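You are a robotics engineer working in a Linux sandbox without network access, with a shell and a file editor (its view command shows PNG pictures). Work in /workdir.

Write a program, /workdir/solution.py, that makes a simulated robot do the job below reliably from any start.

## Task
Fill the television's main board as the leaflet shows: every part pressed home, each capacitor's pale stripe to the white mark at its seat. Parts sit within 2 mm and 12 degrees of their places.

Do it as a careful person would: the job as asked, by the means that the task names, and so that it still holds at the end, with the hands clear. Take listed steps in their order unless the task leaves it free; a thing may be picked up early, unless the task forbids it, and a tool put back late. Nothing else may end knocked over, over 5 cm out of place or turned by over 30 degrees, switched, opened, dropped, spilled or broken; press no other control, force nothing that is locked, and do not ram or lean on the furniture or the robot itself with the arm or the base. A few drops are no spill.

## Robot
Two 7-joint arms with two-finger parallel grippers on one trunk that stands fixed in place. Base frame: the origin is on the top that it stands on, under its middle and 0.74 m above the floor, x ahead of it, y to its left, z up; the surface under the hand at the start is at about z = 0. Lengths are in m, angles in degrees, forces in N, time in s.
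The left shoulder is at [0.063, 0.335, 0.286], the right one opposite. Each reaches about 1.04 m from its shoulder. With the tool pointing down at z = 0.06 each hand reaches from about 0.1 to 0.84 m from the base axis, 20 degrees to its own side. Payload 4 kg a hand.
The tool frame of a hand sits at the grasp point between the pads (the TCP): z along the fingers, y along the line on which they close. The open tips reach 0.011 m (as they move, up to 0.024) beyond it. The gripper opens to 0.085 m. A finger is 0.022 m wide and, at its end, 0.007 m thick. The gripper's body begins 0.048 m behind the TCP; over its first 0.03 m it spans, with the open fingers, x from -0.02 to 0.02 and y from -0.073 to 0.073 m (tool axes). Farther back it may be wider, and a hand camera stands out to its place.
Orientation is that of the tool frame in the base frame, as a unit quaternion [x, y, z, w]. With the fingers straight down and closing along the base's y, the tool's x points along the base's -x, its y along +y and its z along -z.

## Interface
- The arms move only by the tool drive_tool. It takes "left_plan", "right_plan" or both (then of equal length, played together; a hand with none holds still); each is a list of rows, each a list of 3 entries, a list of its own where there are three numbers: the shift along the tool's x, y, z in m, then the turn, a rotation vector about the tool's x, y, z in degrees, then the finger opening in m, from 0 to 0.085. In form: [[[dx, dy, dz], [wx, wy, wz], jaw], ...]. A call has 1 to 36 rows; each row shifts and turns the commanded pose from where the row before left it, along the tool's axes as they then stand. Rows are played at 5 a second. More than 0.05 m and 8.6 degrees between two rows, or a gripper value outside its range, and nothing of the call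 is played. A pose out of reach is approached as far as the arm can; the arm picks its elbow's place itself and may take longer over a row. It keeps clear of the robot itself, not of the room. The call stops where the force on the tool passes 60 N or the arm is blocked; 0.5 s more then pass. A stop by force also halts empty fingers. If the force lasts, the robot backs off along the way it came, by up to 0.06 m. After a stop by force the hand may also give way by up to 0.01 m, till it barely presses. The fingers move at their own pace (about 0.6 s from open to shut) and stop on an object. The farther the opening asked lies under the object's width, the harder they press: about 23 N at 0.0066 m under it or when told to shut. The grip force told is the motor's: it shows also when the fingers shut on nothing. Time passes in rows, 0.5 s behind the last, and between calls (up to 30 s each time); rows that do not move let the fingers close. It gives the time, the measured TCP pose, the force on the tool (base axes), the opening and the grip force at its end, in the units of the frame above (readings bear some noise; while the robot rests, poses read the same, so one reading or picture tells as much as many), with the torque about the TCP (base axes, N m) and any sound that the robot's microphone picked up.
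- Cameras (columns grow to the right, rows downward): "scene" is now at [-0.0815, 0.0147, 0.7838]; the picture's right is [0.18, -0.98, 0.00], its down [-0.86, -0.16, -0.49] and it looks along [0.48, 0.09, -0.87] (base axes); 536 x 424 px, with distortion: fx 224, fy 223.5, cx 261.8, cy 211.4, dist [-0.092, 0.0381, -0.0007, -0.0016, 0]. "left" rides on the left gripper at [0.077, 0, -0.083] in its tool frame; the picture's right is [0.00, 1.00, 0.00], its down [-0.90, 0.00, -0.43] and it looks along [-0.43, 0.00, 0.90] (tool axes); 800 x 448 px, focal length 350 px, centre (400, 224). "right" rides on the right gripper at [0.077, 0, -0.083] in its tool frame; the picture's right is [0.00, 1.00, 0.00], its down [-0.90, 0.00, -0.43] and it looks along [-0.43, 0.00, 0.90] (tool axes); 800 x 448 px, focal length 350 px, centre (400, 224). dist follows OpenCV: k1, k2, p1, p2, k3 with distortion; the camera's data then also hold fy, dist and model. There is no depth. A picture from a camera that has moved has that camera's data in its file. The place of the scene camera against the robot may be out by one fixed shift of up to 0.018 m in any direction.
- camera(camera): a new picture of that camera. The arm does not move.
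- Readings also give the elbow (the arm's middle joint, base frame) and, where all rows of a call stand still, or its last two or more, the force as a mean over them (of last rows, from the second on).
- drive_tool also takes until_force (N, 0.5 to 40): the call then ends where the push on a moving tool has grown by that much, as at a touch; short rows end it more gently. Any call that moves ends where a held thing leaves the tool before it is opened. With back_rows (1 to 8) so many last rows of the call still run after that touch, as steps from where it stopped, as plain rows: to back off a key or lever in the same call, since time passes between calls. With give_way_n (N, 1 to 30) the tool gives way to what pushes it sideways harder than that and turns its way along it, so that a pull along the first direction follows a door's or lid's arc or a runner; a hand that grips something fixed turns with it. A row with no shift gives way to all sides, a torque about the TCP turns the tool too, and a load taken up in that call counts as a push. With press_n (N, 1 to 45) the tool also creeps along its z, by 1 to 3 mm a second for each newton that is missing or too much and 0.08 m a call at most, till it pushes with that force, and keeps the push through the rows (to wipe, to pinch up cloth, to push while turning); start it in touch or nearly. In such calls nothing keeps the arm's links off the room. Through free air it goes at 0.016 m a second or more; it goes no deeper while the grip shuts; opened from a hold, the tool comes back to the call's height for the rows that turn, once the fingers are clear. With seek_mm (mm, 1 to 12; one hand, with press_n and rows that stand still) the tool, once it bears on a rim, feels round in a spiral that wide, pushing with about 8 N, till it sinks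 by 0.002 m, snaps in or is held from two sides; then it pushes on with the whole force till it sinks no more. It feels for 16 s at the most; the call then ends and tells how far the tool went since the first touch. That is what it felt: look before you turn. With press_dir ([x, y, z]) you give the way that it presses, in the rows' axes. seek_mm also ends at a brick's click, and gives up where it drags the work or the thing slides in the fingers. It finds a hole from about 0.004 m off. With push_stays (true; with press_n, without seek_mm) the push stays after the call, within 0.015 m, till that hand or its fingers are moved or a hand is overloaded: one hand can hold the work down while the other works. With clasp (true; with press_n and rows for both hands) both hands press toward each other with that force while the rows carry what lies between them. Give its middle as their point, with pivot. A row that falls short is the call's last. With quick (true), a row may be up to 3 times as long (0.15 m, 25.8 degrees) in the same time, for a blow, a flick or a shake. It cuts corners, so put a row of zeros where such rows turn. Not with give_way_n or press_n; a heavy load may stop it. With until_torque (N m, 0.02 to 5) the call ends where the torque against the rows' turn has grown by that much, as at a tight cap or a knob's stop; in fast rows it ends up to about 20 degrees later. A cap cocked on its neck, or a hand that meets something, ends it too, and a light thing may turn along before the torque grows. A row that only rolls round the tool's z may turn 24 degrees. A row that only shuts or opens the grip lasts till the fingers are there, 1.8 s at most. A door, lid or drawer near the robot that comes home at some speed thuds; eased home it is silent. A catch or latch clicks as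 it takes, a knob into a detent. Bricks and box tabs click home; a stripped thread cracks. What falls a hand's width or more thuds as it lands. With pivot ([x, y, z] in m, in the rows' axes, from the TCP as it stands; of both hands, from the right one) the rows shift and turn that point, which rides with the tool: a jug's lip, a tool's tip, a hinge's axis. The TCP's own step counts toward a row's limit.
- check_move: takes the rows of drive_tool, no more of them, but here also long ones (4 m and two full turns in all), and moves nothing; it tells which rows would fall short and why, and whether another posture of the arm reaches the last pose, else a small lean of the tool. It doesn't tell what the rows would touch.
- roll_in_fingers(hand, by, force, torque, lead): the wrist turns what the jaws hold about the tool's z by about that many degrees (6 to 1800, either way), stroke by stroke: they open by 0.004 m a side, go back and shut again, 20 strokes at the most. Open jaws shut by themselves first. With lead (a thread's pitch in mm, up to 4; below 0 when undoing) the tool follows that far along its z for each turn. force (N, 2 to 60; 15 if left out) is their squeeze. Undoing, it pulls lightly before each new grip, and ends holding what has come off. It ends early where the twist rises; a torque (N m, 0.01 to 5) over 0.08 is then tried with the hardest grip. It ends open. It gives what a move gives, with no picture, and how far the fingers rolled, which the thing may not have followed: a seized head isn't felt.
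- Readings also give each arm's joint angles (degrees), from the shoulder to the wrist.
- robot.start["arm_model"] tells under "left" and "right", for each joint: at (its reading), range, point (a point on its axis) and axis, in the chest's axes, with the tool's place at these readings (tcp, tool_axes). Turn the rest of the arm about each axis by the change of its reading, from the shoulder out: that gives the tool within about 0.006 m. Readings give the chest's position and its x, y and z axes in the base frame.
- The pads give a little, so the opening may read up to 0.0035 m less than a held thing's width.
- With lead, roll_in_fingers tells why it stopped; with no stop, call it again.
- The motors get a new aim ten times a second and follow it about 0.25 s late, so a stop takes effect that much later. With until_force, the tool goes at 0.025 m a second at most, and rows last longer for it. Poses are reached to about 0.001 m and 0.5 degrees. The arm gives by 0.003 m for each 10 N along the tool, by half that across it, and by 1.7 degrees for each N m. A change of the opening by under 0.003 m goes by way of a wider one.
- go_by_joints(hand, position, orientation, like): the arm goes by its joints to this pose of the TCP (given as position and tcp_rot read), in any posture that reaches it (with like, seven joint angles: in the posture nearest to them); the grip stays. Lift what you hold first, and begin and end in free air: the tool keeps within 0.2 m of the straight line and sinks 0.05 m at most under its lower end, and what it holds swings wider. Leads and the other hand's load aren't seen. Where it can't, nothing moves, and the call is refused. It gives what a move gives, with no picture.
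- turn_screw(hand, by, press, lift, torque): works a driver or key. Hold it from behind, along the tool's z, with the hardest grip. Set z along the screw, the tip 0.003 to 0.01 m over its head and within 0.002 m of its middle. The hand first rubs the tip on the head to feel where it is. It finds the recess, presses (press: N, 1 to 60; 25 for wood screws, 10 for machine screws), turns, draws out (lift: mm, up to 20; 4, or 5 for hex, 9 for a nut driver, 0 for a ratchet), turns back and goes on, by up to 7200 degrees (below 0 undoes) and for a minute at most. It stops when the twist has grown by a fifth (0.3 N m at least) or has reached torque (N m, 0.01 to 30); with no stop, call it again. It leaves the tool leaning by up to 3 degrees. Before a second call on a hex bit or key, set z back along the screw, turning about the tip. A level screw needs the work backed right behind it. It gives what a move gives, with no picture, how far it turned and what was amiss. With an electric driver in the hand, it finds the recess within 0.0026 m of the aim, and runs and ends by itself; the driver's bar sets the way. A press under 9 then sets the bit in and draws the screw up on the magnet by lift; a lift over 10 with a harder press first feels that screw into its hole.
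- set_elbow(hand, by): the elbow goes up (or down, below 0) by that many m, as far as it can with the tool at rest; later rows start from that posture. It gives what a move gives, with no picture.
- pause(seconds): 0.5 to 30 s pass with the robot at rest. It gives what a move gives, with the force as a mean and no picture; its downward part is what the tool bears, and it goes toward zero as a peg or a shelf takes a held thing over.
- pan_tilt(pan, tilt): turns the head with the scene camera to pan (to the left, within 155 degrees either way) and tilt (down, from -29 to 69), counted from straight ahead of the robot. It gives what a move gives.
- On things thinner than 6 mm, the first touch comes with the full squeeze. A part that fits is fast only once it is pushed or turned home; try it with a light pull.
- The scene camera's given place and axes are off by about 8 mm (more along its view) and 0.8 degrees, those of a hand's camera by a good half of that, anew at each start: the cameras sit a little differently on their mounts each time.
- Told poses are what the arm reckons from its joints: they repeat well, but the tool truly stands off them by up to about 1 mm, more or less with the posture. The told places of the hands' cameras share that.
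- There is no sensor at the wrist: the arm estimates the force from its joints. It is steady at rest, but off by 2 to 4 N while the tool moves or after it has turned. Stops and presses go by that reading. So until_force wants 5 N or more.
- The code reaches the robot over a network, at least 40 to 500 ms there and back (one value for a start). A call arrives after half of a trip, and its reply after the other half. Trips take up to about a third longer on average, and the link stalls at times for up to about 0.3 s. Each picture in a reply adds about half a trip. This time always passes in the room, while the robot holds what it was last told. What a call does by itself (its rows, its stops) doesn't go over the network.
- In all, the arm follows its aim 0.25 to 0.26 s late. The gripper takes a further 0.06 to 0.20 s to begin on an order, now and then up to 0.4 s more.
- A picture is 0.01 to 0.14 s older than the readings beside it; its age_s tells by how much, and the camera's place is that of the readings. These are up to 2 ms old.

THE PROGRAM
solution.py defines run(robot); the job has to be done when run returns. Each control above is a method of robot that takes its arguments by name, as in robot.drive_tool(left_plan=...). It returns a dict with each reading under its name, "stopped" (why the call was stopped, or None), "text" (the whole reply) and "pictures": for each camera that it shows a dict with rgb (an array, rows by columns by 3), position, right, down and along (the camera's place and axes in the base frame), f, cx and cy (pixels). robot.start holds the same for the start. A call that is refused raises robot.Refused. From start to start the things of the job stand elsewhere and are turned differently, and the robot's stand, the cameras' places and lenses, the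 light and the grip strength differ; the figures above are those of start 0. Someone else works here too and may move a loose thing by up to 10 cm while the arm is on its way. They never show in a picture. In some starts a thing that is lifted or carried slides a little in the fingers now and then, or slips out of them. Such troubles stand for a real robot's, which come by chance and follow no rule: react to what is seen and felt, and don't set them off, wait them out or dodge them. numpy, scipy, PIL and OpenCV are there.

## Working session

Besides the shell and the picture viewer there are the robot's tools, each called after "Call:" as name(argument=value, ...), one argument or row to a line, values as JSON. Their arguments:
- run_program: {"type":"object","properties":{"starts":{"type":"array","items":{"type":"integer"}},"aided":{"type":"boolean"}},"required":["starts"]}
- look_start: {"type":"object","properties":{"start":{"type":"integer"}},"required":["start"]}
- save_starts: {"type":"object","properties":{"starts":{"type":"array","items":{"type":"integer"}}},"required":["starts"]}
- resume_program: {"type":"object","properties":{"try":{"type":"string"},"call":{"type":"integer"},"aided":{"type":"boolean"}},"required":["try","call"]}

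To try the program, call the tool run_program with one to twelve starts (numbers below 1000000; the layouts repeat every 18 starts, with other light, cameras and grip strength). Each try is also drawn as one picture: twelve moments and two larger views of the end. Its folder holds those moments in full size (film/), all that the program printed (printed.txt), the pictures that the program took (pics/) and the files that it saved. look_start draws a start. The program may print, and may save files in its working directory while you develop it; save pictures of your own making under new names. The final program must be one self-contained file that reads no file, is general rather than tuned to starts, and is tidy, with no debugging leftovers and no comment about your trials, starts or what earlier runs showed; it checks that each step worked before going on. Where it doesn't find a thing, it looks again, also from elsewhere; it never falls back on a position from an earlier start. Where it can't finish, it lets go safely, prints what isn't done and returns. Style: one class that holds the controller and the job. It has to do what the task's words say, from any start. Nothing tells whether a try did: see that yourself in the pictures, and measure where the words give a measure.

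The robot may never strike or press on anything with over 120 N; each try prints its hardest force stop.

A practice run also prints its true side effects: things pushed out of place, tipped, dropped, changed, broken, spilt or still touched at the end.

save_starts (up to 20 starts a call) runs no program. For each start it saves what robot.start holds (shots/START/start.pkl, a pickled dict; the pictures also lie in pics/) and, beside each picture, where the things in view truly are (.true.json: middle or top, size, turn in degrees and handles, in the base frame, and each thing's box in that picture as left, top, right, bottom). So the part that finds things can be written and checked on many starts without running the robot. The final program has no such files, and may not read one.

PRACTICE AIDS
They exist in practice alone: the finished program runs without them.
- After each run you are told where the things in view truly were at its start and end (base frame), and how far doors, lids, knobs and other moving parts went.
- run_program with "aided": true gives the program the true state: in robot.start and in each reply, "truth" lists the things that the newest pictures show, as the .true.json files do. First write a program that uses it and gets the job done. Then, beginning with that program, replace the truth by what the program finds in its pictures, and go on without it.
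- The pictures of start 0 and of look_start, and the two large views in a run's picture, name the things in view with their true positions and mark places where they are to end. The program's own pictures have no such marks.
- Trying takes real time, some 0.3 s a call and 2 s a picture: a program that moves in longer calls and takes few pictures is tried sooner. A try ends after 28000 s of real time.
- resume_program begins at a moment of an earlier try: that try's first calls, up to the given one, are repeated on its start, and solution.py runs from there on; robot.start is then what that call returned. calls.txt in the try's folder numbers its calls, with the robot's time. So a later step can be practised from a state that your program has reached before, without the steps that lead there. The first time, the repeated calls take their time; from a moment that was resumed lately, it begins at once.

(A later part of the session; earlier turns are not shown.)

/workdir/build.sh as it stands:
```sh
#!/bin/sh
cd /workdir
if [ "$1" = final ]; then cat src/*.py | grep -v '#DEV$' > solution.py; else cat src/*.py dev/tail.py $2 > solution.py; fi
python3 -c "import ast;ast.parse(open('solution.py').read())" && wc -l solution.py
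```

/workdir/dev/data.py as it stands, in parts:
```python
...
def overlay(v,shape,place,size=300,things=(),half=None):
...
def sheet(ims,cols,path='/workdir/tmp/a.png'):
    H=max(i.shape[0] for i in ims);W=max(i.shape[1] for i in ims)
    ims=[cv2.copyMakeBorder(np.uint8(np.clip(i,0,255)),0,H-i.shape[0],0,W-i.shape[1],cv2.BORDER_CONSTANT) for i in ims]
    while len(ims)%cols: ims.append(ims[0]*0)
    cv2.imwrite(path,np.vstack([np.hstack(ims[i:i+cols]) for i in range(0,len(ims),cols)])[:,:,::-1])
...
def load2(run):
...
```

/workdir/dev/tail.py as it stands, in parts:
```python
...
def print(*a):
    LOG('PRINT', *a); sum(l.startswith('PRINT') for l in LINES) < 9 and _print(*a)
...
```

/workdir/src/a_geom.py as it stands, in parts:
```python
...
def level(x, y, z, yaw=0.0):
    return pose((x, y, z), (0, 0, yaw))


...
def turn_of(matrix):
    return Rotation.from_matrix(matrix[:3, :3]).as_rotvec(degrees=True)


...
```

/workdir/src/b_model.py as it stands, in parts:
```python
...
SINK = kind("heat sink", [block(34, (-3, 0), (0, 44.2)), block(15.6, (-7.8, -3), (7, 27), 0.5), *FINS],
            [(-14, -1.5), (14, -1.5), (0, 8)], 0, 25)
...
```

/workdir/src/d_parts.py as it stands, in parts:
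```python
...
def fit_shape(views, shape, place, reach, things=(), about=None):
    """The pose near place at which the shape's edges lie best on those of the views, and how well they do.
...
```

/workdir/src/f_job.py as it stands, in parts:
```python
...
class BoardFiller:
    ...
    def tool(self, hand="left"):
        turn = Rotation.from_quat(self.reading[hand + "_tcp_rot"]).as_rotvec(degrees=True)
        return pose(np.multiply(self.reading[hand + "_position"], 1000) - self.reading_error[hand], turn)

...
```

View /workdir/tmp/a.png

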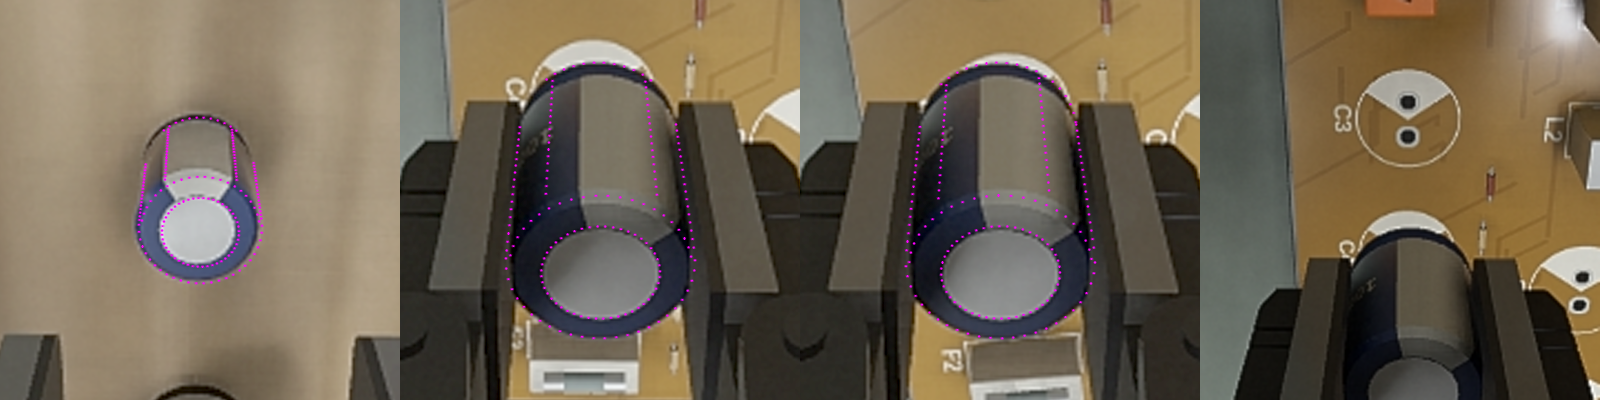

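```bash
cd /workdir && grep -n "PRINT" runs/012_start4/log.txt | cut -c1-150; awk '/^see heat/{c++} c>=1' runs/012_start4/log.txt | head -48 | cut -c1-230;  grep -h "^mark\|^cards\|^stand\|set_e" runs/012_start4/log.txt | cut -c1-200
```

```text
410:PRINT heat sink: it does not seem to sit in its seat
492:PRINT All parts are pressed home.
see heat sink [ 0.91 -1.68  0.  ] [0.   0.   0.06] 0.67
pale ()
#244 465.30 drive {'left_plan': 12, 'until_force': 8} [661.7 333.8  61.2] F [1.3, 0.0, 1.5] w 50.30 0.00 q [ 0 53  0 69  0 57 46]
#245 466.70 drive {'left_plan': 1} [661.8 333.8  61.5] F [0.6, 0.4, 2.4] w 34.00 41.60 q [ 0 53  0 69  0 57 46]
#246 469.90 drive {'left_plan': 12} [419.6  47.4 146.4] F [-0.3, -0.1, 1.6] w 34.00 42.00 q [35 30 -3 98  1 51  9]
#247 picture 63
load [ 0.   -0.29 -4.75] [-0. -0. -0.] 0.44
board [408.47 111.34] -138.36 9929 0.84
#248 474.30 drive {'left_plan': 13, 'until_force': 8} [420.6  46.   85.6] F [0.5, 0.2, 3.3] w 34.00 41.50 q [ 37  35  -1 101   1  42   9]
#249 475.80 drive {'left_plan': 6, 'until_force': 6} [420.4  46.2  85.6] F [0.1, 0.9, 1.2] w 34.00 41.40 q [ 37  35  -1 101   1  42   9] stopped in row 3 (left hand): touch
#250 477.60 drive {'left_plan': 5, 'press_n': 15} [420.9  45.6  85.5] F [-1.6, 1.1, 13.9] w 34.00 42.30 q [ 37  36  -1 101   1  42   9]
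press 15 [-0.18  0.8  12.77]
#251 479.30 drive {'left_plan': 4} [419.5  45.8 142.1] F [-0.4, 0.7, -1.6] w 34.00 41.90 q [37 30 -1 98  1 51  9]
#252 picture 64
load [ 0.    0.07 -6.78] [-0. -0. -0.] 0.49
board [408.62 111.53] -138.34 9772 0.83
#253 483.20 drive {'left_plan': 11, 'until_force': 8} [420.5  46.9  91. ] F [0.4, -0.2, 0.7] w 34.00 42.00 q [ 36  35  -1 101   1  43   9]
#254 485.00 drive {'left_plan': 6, 'until_force': 6} [419.9  46.2  85.6] F [0.5, -1.0, 0.2] w 34.00 42.10 q [ 36  35  -1 101   1  42   9] stopped in row 5 (left hand): touch
#255 487.00 drive {'left_plan': 5, 'press_n': 15} [420.9  45.3  85.2] F [-2.1, 1.1, 14.1] w 34.00 41.90 q [ 36  36  -1 101   1  43   9]
press 15 [0.59 0.8  5.69]
#256 494.90 drive {'left_plan': 5, 'press_n': 24, 'seek_mm': 3} [416.8  49.4  79. ] F [-0.6, 0.4, -0.2] w 34.00 41.60 q [ 36  35  -1 104   1  38   8] the left tool went since the first touch: [-0.004, 0.0039, -0.0062] stopped in r
press 24 [-0.01 -2.9  -0.47]
#257 496.30 drive {'left_plan': 6, 'until_force': 10} [416.3  49.6  80. ] F [-0.3, -0.4, 2.9] w 34.00 42.00 q [ 37  35  -1 104   2  38   8] stopped in row 3 (left hand): touch
#258 498.10 drive {'left_plan': 5, 'press_n': 25} [418.3  48.1  78.2] F [-2.3, 1.5, 24.1] w 34.00 42.30 q [ 36  35  -1 104   2  37   8] heard: snap
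press 25 [-0.26 -0.66 -1.27]
#259 499.80 drive {'left_plan': 1} [418.3  48.1  78.1] F [2.4, -0.6, 0.2] w 42.00 0.00 q [ 36  35  -1 104   2  37   8]
#260 501.20 drive {'left_plan': 3} [416.1  49.1 101.2] F [1.9, -0.3, -0.6] w 42.00 0.10 q [ 36  32  -2 104   1  41   8]
#261 picture 65
board [408.25 111.25] -138.43 7844 0.83
see heat sink [-0. -0.  2.] [ 0.  0. -0.] 0.61
PRINT heat sink: it does not seem to sit in its seat
#262 504.50 drive {'left_plan': 8} [484.   27.7 332.8] F [1.5, -1.0, -0.7] w 0.00 30.70 q [33 29 -2 62  1 88 12]
#263 picture 66
board [408.33 111.37] -138.46 16294 0.62
#264 516.00 drive {'left_plan': 14} [399.8  42.4 134.7] F [2.0, -2.8, -0.8] w 60.00 0.00 q [ 23  32 -24 100  16  51  93]
#265 picture 67
#266 519.40 drive {'left_plan': 10} [418.8  34.4 134.9] F [0.7, -0.5, -0.5] w 60.00 0.10 q [35 32 -6 97  4 50 35]
#267 picture 68
#268 523.10 drive {'left_plan': 12} [432.8  51.1 134.8] F [1.3, -1.1, -0.2] w 60.00 0.10 q [ 46  32  15  97 -10  51 -28]
#269 picture 69
#270 526.60 drive {'left_plan': 10} [420.7  68.8 134.2] F [1.7, -1.5, -0.2] w 60.00 0.10 q [ 58  32  33 102 -22  51 -86]
#271 picture 70
tumbled heat sink 0.64 [419.28  48.13  42.26] [-0.    0.08  1.  ]
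round [0.83 0.28 0.5  0.28 0.64 0.35 0.35 0.33] 345
grip True 34.00 44.00 25.00 120 [417.85  49.64  68.06 131.87  -3.38  -3.11]
#273 551.30 drive {'left_plan': 17} [415.7  51.7 113.2] F [1.5, 0.3, 0.4] w 44.10 0.00 q [ 37  30   0 106  -1  38  11]
#274 picture 71
see heat sink [ 0.12  0.14 -0.01] [-0.    0.    0.06] 0.69
mark [0.3, 0.49, 0.38, 0.43]
mark [0.39, 0.4, 0.38, 0.33]
mark [0.63, 0.63, 0.5, 0.59]
mark [0.63, 0.59, 0.19, 0.16]
stand [0.35, 0.39, 0.36, 0.35, 0.44, 0.46, 0.67, 0.47] [171.56 -79.61  12.93]
cards [] []
stand [0.43, 0.39, 0.62, 0.38] [569.85 335.05  12.93]
cards [  79.78 -112.02   38.1   123.39] [1.27 0.41 0.7  0.26]
```

```bash
cd /workdir && grep -n "PRINT" runs/012_start1/log.txt | cut -c1-150; awk '/^see heat/{c++} c>=1' runs/012_start1/log.txt | grep -v "picture" | head -75 | cut -c1-200
```

```text
386:PRINT heat sink: it slipped out of the fingers
458:PRINT line transformer: it slipped out of the fingers
520:PRINT line transformer: it is nowhere to be seen
582:PRINT line transformer: it is nowhere to be seen
649:PRINT line transformer: it is nowhere to be seen
715:PRINT line transformer: it is nowhere to be seen
777:PRINT line transformer: it is nowhere to be seen
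840:PRINT line transformer: it is nowhere to be seen
901:PRINT line transformer: it is nowhere to be seen
963:PRINT line transformer: it is nowhere to be seen
1028:PRINT line transformer: it is nowhere to be seen
1031:PRINT Not done: line transformer (lost)
see heat sink [1.32 0.74 0.  ] [0.   0.   0.34] 0.67
pale ()
#245 447.50 drive {'left_plan': 12, 'until_force': 8} [662.6 334.2  61.3] F [0.6, 0.9, 0.3] w 49.60 0.00 q [  9  53  20  69 -18  59  57]
#246 448.80 drive {'left_plan': 1} [662.8 334.1  61.8] F [-0.1, 0.5, 0.5] w 34.00 20.70 q [  9  53  20  69 -18  59  57]
#247 451.90 drive {'left_plan': 12} [406.6 132.3 145.4] F [0.3, 0.4, 0.6] w 0.00 17.50 q [ 46  24  22 110 -12  47  25] stopped in row 11 (left hand): the held thing left the tool
PRINT heat sink: it slipped out of the fingers
#248 453.80 drive {'left_plan': 6} [424.   84.5 333. ] F [0.7, 1.0, 1.4] w 0.00 16.70 q [51 18 24 81 -7 82 15]
board [338.33 157.81] -131.96 15090 0.69
#250 464.80 drive {'left_plan': 11} [537.8 229.2 135.6] F [1.1, 2.4, 3.1] w 59.70 0.00 q [ 16  34   7  93  -5  53 113]
#252 468.10 drive {'left_plan': 10} [560.  228.9 134.4] F [0.0, 0.7, 1.3] w 59.70 0.10 q [ 27  38  25  88 -18  57  54]
#254 471.70 drive {'left_plan': 12} [563.1 252.1 134.6] F [2.0, -1.6, 0.5] w 59.70 0.10 q [ 35  42  46  89 -33  62 -10]
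#256 474.90 drive {'left_plan': 10} [545.4 260.7 135. ] F [1.6, 3.1, 0.9] w 59.70 0.00 q [ 44  47  64  94 -45  68 -68]
#258 477.90 set_e {'hand': 'left', 'by': 0.2} [545.4 260.5 135.1] F [0.6, 1.0, 1.5] w 59.70 0.10 q [ 19  35  18  92 -12  54 -96] left hand out of reach, approached as far as the arm can: row 1
tumbled heat sink 0.58 [550.18 246.26  42.25] [ 0. -0.  1.]
round [0.76 0.34 0.43 0.32 0.57 0.29 0.28 0.3 ] 0
grip True 34.00 50.00 25.00 120 [550.3  246.19  68.15 136.37   0.17   0.44]
#260 506.30 drive {'left_plan': 19} [550.4 246.8 112.9] F [0.4, 1.5, 2.0] w 49.60 0.00 q [ -2  39 -20  90  16  53  20]
see heat sink [-0.26  0.11  0.  ] [ 0.   -0.    0.64] 0.61
pale ()
#262 509.90 drive {'left_plan': 11, 'until_force': 8} [551.  246.9  67.9] F [0.7, -2.4, 0.0] w 49.60 0.00 q [ -1  43 -18  93  17  47  19]
#263 511.20 drive {'left_plan': 1} [551.4 247.1  68.6] F [1.3, -2.5, -0.2] w 34.00 20.90 q [ -1  43 -18  93  17  47  19]
#264 513.90 drive {'left_plan': 9} [358.6  94.3 145.5] F [0.5, -1.6, -0.9] w 34.00 21.10 q [ 20  23 -22 112  12  46  -8]
load [ 0.   -0.08  1.09] [-0.  0.  0.] 0.54
board [338.66 158.  ] -131.92 8752 0.88
#266 518.20 drive {'left_plan': 14, 'until_force': 8} [358.6  95.3  79.5] F [0.6, -1.1, -0.2] w 34.00 20.60 q [ 24  31 -19 116  17  34 -12]
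#267 520.00 drive {'left_plan': 6, 'until_force': 6} [359.   94.6  73.1] F [1.3, -0.6, -3.4] w 34.00 21.20 q [ 24  32 -18 116  17  33 -13] stopped in row 5 (left hand): touch
#268 521.80 drive {'left_plan': 5, 'press_n': 15} [359.4  94.3  69. ] F [-3.1, 1.4, 13.9] w 34.00 20.80 q [ 25  32 -17 117  18  32 -13] heard: snap
press 15 [-0.13  1.02  1.37]
#269 523.60 drive {'left_plan': 5, 'press_n': 25} [360.4  93.   59.2] F [-2.9, 1.1, 16.3] w 34.00 20.80 q [ 26  33 -16 117  18  31 -14]
press 25 [ 0.13  2.72 -8.42]
#270 525.20 drive {'left_plan': 1} [360.5  93.1  59.2] F [-0.5, 1.6, -0.4] w 42.40 0.10 q [ 25  33 -17 117  18  31 -14]
#271 526.80 drive {'left_plan': 4} [358.9  95.2 106. ] F [0.6, 1.5, -1.7] w 42.40 0.10 q [ 23  28 -20 115  15  38 -11]
board [338.69 157.83] -131.92 6774 0.84
see heat sink [0.   0.   0.18] [ 0.  0. -0.] 0.67
#273 530.00 drive {'left_plan': 8} [423.2  82.4 332.8] F [-0.3, 1.4, -0.7] w 0.00 13.00 q [ 18  19 -23  79   7  82   1]
grip True 15.90 31.90 17.00 168 [ 519.22  384.08   54.9  -134.84   -0.      0.  ]
#276 533.90 drive {'left_plan': 12} [519.6 385.1 115.6] F [-0.7, 1.0, -0.8] w 31.90 0.00 q [ -4  33   3  99  -2  47 -35]
see tuner can [ 0.93 -0.53  0.  ] [0.   0.   0.41] 0.55
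pale ()
#278 537.70 drive {'left_plan': 13, 'until_force': 8} [518.2 383.7  55. ] F [0.8, -1.1, 0.6] w 31.90 0.00 q [ -4  39   3 102  -3  38 -35]
#279 538.90 drive {'left_plan': 1} [518.3 383.7  54.9] F [-0.3, -0.5, 0.6] w 16.00 20.90 q [ -4  39   3 102  -3  38 -35]
#280 541.30 drive {'left_plan': 8} [396.2 233.8 143.5] F [1.4, -1.9, 0.2] w 16.00 20.70 q [ 16  19   1 118  -1  42 -62]
  true load [-2.12  0.87 -0.65] yaw 0.20 tilt 0
load [-0.   -0.16 -0.53] [ 0. -0.  0.] 0.56
board [338.78 157.36] -131.99 5985 0.59
#282 545.80 drive {'left_plan': 15, 'until_force': 8} [397.5 234.2  73.2] F [0.2, 2.5, -0.1] w 16.00 21.20 q [ 16  27   1 123  -1  28 -62]
#283 547.80 drive {'left_plan': 6, 'until_force': 6} [397.1 233.9  66. ] F [-1.1, -0.7, -3.2] w 16.00 20.50 q [ 16  29   1 123  -1  28 -61] stopped in row 6 (left hand): touch
#284 549.70 drive {'left_plan': 5, 'press_n': 15} [397.4 234.1  61.8] F [-4.6, -0.4, 15.0] w 16.00 20.80 q [ 16  29   1 123  -1  27 -61] heard: snap
press 15 [-0.27 -0.23 -0.12]
#285 551.40 drive {'left_plan': 5, 'press_n': 25} [397.8 234.1  53.9] F [-6.2, 2.4, 17.9] w 16.00 21.20 q [ 17  30   1 123  -1  25 -61]
press 25 [-0.65  0.02 -8.02]
#286 553.50 drive {'left_plan': 1} [397.7 234.2  53.9] F [-2.5, -0.8, 0.0] w 23.90 0.10 q [ 16  30   1 123  -1  25 -61]
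#287 555.10 drive {'left_plan': 4} [397.5 233.7 106.6] F [-1.1, -1.0, -0.4] w 23.90 0.10 q [ 17  23   2 120  -1  35 -62]
board [338.93 157.61] -131.98 6620 0.67
see tuner can [ 0.    0.   -0.17] [ 0.  0. -0.] 0.59
#289 559.40 drive {'left_plan': 14} [421.6  83.5 333.6] F [-0.6, 0.9, -1.1] w 0.00 16.70 q [ 20  18 -19  80   6  81   2]
grip True 33.60 49.60 25.00 180 [ 192.28 -181.01   61.77 -132.46   -0.      0.  ]
#292 563.50 drive {'left_plan': 13} [ 192.7 -181.1  113.2] F [-0.7, -0.6, -1.4] w 49.60 0.00 q [  74   40   -1   85    1   54 -124]
see line transformer [-0.4  -1.75  0.  ] [ 0.    0.   -0.21] 0.64
pale ()
#294 567.20 drive {'left_plan': 12, 'until_force': 8} [ 192.  -178.8   61.4] F [-0.5, -0.4, 2.8] w 49.60 0.00 q [  74   44   -1   88    0   47 -123]
#295 568.90 drive {'left_plan': 1} [ 191.9 -178.9   61.7] F [-0.4, -1.1, 2.9] w 34.00 20.80 q [  74   44   -1   88    1   47 -123]
#296 571.10 drive {'left_plan': 9} [269.7 -43.1 144.7] F [0.9, 1.0, 0.9] w 0.00 16.90 q [  59   27   -1  103    1   49 -109] stopped in row 7 (left hand): the held thing left the tool
PRINT line transformer: it slipped out of the fingers
#297 574.50 drive {'left_plan': 13} [419.9  80.5 332.8] F [-0.4, 0.3, 1.0] w 0.00 17.00 q [ 22  18 -17  80   5  81   3]
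board [338.67 157.75] -131.97 12186 0.67
#299 587.00 drive {'left_plan': 20} [ 165.  -244.   142.3] F [1.2, 7.2, 4.9] w 60.40 0.10 q [ 59  52 -44  68  35  72  81] left hand out of reach, approached as far as the arm can: row 19 (row 19: the 
#300 588.00 drive {'left_plan': 9} [ 165.1 -244.   142.3] F [0.3, 7.2, 4.7] w 60.40 0.00 q [ 59  52 -44  68  35  72  81] left hand out of reach, approached as far as the arm can: row 1 (row 1: the arm
#301 589.00 drive {'left_plan': 19} [ 165.1 -243.9  142.3] F [0.2, 7.4, 4.8] w 60.40 0.10 q [ 59  52 -44  68  35  72  81] left hand out of reach, approached as far as the arm can: row 1 (row 1: the ar
#302 590.00 drive {'left_plan': 28} [ 165.  -243.9  142.2] F [-0.1, 6.8, 4.3] w 60.40 0.10 q [ 59  52 -44  68  35  72  80] left hand out of reach, approached as far as the arm can: row 1 (row 1: the a
#303 591.10 set_e {'hand': 'left', 'by': 0.2} [ 165.1 -243.9  142.3] F [-0.2, 6.6, 4.0] w 60.40 0.10 q [ 59  52 -44  68  35  72  80] left hand out of reach, approached as far as the arm can: row 1
tumbled line transformer 0 0 0
#304 592.50 drive {'left_plan': 3} [ 203.7 -168.2  135.2] F [-1.5, 6.6, 4.1] w 60.40 0.10 q [ 48  46 -45  85  35  63  81]
#306 595.70 drive {'left_plan': 10} [ 214.6 -185.7  134.6] F [-1.2, 4.0, 2.5] w 60.40 0.10 q [ 57  43 -28  80  22  61  22]
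#308 599.30 drive {'left_plan': 12} [ 236.1 -179.1  135.4] F [-1.7, -0.1, 0.2] w 60.40 0.00 q [ 65  40  -8  81   6  58 -42]
```

```bash
cd /workdir && sed -n 459,521p runs/012_start1/log.txt | grep -v "^#[0-9]* [0-9.]* drive.*\]$" | sed 's/F \[.*q \[/q [/; s/left hand out of reach, approached as far as the arm can//' | cut -c1-260; cat > tmp/t50.py <<'E'
exec(open('/workdir/dev/data.py').read())
V=load2('012_start1')
N={v.n:v for v in V}
sheet([N[n].rgb8 for n in (290,298)],2)
E
python3 tmp/t50.py
```

```text
#298 picture 77
board [338.67 157.75] -131.97 12186 0.67
#299 587.00 drive {'left_plan': 20} [ 165.  -244.   142.3] q [ 59  52 -44  68  35  72  81] : row 19 (row 19: the arm would meet the other arm; short by 0.021 m and 6.0 degrees)
#300 588.00 drive {'left_plan': 9} [ 165.1 -244.   142.3] q [ 59  52 -44  68  35  72  81] : row 1 (row 1: the arm would meet the other arm; short by 0.004 m and 8.0 degrees)
#301 589.00 drive {'left_plan': 19} [ 165.1 -243.9  142.3] q [ 59  52 -44  68  35  72  81] : row 1 (row 1: the arm would meet the other arm; short by 0.002 m and 8.0 degrees)
#302 590.00 drive {'left_plan': 28} [ 165.  -243.9  142.2] q [ 59  52 -44  68  35  72  80] : row 1 (row 1: the arm would meet the other arm; short by 0.001 m and 7.0 degrees)
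#303 591.10 set_e {'hand': 'left', 'by': 0.2} [ 165.1 -243.9  142.3] q [ 59  52 -44  68  35  72  80] : row 1
tumbled line transformer 0 0 0
#305 picture 78
#307 picture 79
#309 picture 80
#311 picture 81
tumbled line transformer 0.19 [ 263.44 -125.03   64.03] [-0.03  0.02  1.  ]
#313 picture 82
#315 picture 83
#317 picture 84
#319 picture 85
tumbled line transformer 0.41 [443.59 184.64  41.29] [-0.03  1.   -0.04]
#321 picture 86
#323 picture 87
#325 picture 88
#327 picture 89
tumbled line transformer 0.23 [295.5   -9.89  66.26] [-0.39  0.14  0.91]
#329 picture 90
#331 picture 91
#333 picture 92
#335 picture 93
tumbled line transformer 0.40 [394.11 144.2   56.06] [ 0.42 -0.89 -0.2 ]
#336 717.60 drive {'left_plan': 35} [ 164.2 -241.9  133.3] q [ 60  52 -42  69  34  70  76] : row 33 (row 33: the arm would meet the other arm; short by 0.006 m and 3.0 degrees)
#337 718.60 drive {'left_plan': 9} [ 164.4 -241.7  133.6] q [ 60  52 -42  69  34  70  76] : row 1 (row 1: the arm would meet the other arm; short by 0.004 m and 7.0 degrees)
#338 720.20 drive {'left_plan': 19} [ 165.9 -243.9  133.9] q [ 59  53 -45  68  37  72  66] : row 2 (row 2: the arm would meet the other arm; short by 0.002 m and 7.0 degrees)
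#339 721.20 drive {'left_plan': 27} [ 165.7 -243.7  133.8] q [ 59  53 -45  68  37  72  66] : row 1 (row 1: the arm would meet the other arm; short by 0.001 m and 8.0 degrees)
#340 723.20 set_e {'hand': 'left', 'by': 0.2} [ 165.4 -243.7  134. ] q [ 72  46 -13  69  11  65  83] : row 1
tumbled line transformer 0 0 0
#342 picture 94
#344 picture 95
#346 picture 96
#348 picture 97
#349 737.80 set_e {'hand': 'left', 'by': 0.2} [294.2 106.9 135. ] q [ 68  18  31 124 -13  40 -90] : row 1
tumbled line transformer 0.28 [301.42 106.15  63.17] [-0.38 -0.27  0.88]
PRINT line transformer: it is nowhere to be seen
```

View /workdir/tmp/a.png

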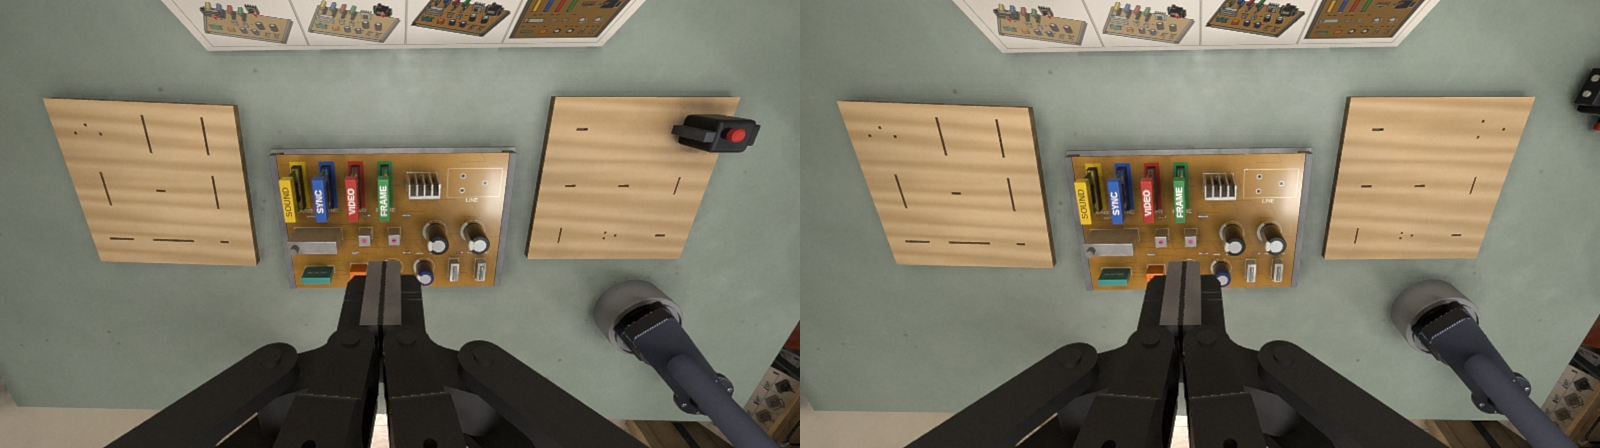

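```bash
cd /workdir && cat > dev/exp_room.py <<'E'

def run(robot):
    ims=[]
    for pan,tilt in ((-50,10),(-100,35),(-140,20),(60,15)):
        robot.pan_tilt(pan=pan,tilt=tilt)
        p=robot.camera(camera='scene')['pictures']['scene']; ims.append(p)
    pickle.dump(ims,open('room.pkl','wb'))
    cv2.imwrite('room.png',np.vstack([np.hstack([p['rgb'] for p in ims[i:i+2]]) for i in (0,2)])[...,::-1])
E
./build.sh dev dev/exp_room.py; sed -n 425,440p runs/012_start4/log.txt | cut -c1-200
```

```text
1233 solution.py
#273 551.30 drive {'left_plan': 17} [415.7  51.7 113.2] F [1.5, 0.3, 0.4] w 44.10 0.00 q [ 37  30   0 106  -1  38  11]
#274 picture 71
see heat sink [ 0.12  0.14 -0.01] [-0.    0.    0.06] 0.69
pale ()
#275 554.70 drive {'left_plan': 10, 'until_force': 8} [417.1  49.3  68. ] F [-0.2, -1.9, 0.8] w 44.10 0.00 q [ 37  35   0 108  -1  31  11]
#276 556.00 drive {'left_plan': 1} [417.5  49.6  68.5] F [0.5, -2.7, 0.4] w 34.00 42.10 q [ 37  35   0 108  -1  32  11]
#277 557.40 drive {'left_plan': 6, 'until_force': 10} [417.5  49.8  70.3] F [-1.3, 1.8, 1.9] w 34.00 41.70 q [ 37  35   0 108  -1  32  11] stopped in row 3 (left hand): touch
#278 559.20 drive {'left_plan': 5, 'press_n': 25} [418.   48.8  68.1] F [-6.0, 5.4, 25.0] w 34.00 41.90 q [ 37  35   0 108  -1  32  11]
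press 25 [-0.21  0.57  0.42]
#279 561.10 drive {'left_plan': 1} [418.   48.8  68. ] F [-0.9, 2.3, -0.2] w 42.00 0.20 q [ 37  35   0 108  -1  32  11]
#280 562.60 drive {'left_plan': 3} [417.2  49.5  99.7] F [0.2, 1.5, -1.2] w 42.00 0.10 q [ 37  31   0 106   0  36  11]
#281 picture 72
board [408.37 111.62] -138.42 7386 0.82
see heat sink [-0.    0.    0.55] [0. 0. 0.] 0.63
#282 565.90 drive {'left_plan': 8} [483.9  27.2 332. ] F [-1.3, 1.5, -2.1] w 0.00 34.00 q [35 29  0 61  0 88 12]
#283 picture 73
```

Call:
run_program(
  starts=[9],
  aided=true,
)

```text
start 9: the program ran to its end; ended at 9 s after 8 calls; force stops 0; side effects: none; picture: runs/013_start9/film.png
truly, at the start (base frame, m): main board middle [0.325, 0.026, 0.015], turned -129.0 degrees; fuse carrier middle [0.094, -0.043, 0.018], turned -135.0 degrees; fuse carrier middle [0.049, -0.185, 0.018], turned -135.0 degrees; coil can middle [0.417, 0.261, 0.021], turned -142.0 degrees; coil can middle [0.511, 0.249, 0.021], turned -142.0 degrees; relay middle [0.047, -0.09, 0.021], turned -135.0 degrees; delay line middle [0.521, 0.343, 0.024], turned -142.0 degrees; short capacitor middle [0.142, -0.091, 0.025], turned -135.0 degrees; short capacitor middle [0.001, -0.136, 0.025], turned -135.0 degrees; yellow signal card middle [0.502, 0.155, 0.031], turned -142.0 degrees; blue signal card middle [0.563, 0.29, 0.031], turned -142.0 degrees; red signal card middle [0.553, 0.196, 0.031], turned -142.0 degrees; green signal card middle [0.459, 0.208, 0.031], turned -142.0 degrees; tall capacitor middle [0.095, -0.138, 0.03], turned -135.0 degrees; tall capacitor middle [0.19, -0.139, 0.03], turned -135.0 degrees; tuner can middle [0.469, 0.302, 0.035], turned -142.0 degrees
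truly, at the end (base frame, m): main board middle [0.325, 0.026, 0.015], turned -129.0 degrees; coil can middle [0.417, 0.261, 0.021], turned -142.0 degrees; coil can middle [0.511, 0.249, 0.021], turned -142.0 degrees; delay line middle [0.521, 0.343, 0.024], turned -142.0 degrees; yellow signal card middle [0.502, 0.155, 0.031], turned -142.0 degrees; blue signal card middle [0.563, 0.29, 0.031], turned -142.0 degrees; red signal card middle [0.553, 0.196, 0.031], turned -142.0 degrees; green signal card middle [0.459, 0.208, 0.031], turned -142.0 degrees; tuner can middle [0.469, 0.302, 0.035], turned -142.0 degrees; heat sink middle [0.607, 0.235, 0.032], turned -142.0 degrees; leaflet middle [0.495, -0.134, 0.133], turned -135.0 degrees; parts rack middle [0.511, 0.249, 0.007], turned -142.0 degrees
```

View /workdir/runs/013_start9/room.png

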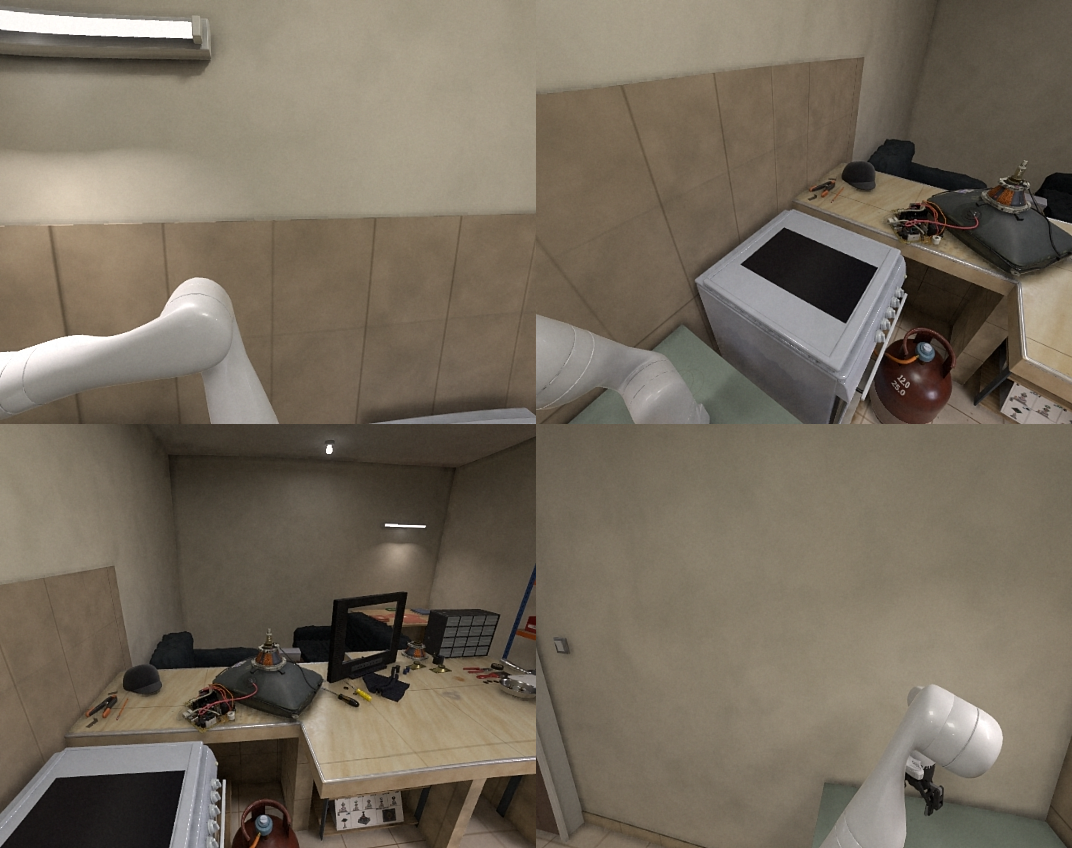

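```bash
cd /workdir && ls runs | tr '\n' ' '; echo; grep -H "true load" runs/0{08,09,10,11,12}*/log.txt 2>/dev/null | python3 -c "
import sys,re,numpy as np
prev=None
for l in sys.stdin:
    run=l.split('/')[1]; x=np.array([float(a) for a in re.findall(r'-?\d+\.?\d*',l.split('load')[1])])
    if abs(x[2])>2.2 or abs(x[3])>4 or x[4]>2: print(run,x)
" | head -40
cat > tmp/t50.py <<'E'
exec(open('/workdir/dev/data.py').read())
V=load2('012_start4')
ims=[]
h0=V[63].job.hold
for i in (63,64):
    v=V[i];place=v.tool@h0
    about = place @ level(0, 0, 0, np.degrees(np.arctan2(-h0[1, 0], h0[1, 1])))
    for reach in ((0,1,16,0,0,0),(5,1,16,0,0,0),(5,0,16,0,12,0)):
        f,q=fit_shape([v],SINK,place,reach,about=about)
        d=inv(about) @ f @ inv(place) @ about
        print(i,reach,d[:3,3],turn_of(d),q); ims.append(overlay(v,SINK,f,400,half=100))
sheet(ims[:3],3)
E
python3 tmp/t50.py
```

```text
002_start8 003_start8 004_start5 005_start9 006_start9 007_start9 008_start5 009_start10 009_start2 010_start0 010_start1 010_start10 010_start11 010_start12 010_start16 010_start3 010_start4 010_start6 010_start7 011_start13 011_start14 011_start15 011_start17 011_start28 011_start30 011_start6 012_start1 012_start4 012_start9 013_start9 
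009_start2 [-0.26 -0.53 -2.37  0.18  0.  ]
009_start2 [-0.64 -1.23 -3.37  0.18  0.  ]
010_start1 [  0.79   1.07  -0.45 -11.16   0.  ]
010_start1 [  0.03   0.86  -0.89 -11.05   2.  ]
010_start1 [ -0.77   0.76  -0.85 -11.05   2.  ]
010_start1 [-0.56  0.43 20.61 -1.9   2.  ]
010_start1 [-1.31  0.65 -2.6  -1.65  2.  ]
010_start16 [-0.42  0.18  0.38 -0.23  3.  ]
010_start16 [-0.75 -0.19  0.18  0.24  3.  ]
011_start14 [-2.04  0.57 -5.03 -0.33  1.  ]
011_start30 [-0.11  1.16 -3.61 -0.29  1.  ]
012_start1 [-1.12 -0.4  -6.71 -0.06  0.  ]
012_start9 [-0.08 -0.67 -2.67  0.07  0.  ]
012_start9 [  0.89  -0.22  -0.17 -18.93   0.  ]
012_start9 [  0.62  -0.17   0.03 -24.84   0.  ]
012_start9 [  0.75  -0.16  -0.65 -26.18   0.  ]
012_start9 [  1.26  -0.45  -0.06 -25.5    1.  ]
012_start9 [  0.99   0.32  -0.71 -25.08   1.  ]
63 (0, 1, 16, 0, 0, 0) [ 0.   -0.29 -7.99] [ 0.  0. -0.] 0.46222702
63 (5, 1, 16, 0, 0, 0) [ 0.6  -0.22 -8.7 ] [ 0.  0. -0.] 0.4727695
63 (5, 0, 16, 0, 12, 0) [ -2.92   0.   -10.31] [ 0.    6.79 -0.  ] 0.53379226
64 (0, 1, 16, 0, 0, 0) [ 0.   -0.28 -7.99] [-0. -0. -0.] 0.45775813
64 (5, 1, 16, 0, 0, 0) [  1.94  -0.09 -10.3 ] [-0. -0. -0.] 0.48811504
64 (5, 0, 16, 0, 12, 0) [ -2.89   0.   -10.25] [-0.    6.67  0.  ] 0.5353853
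```

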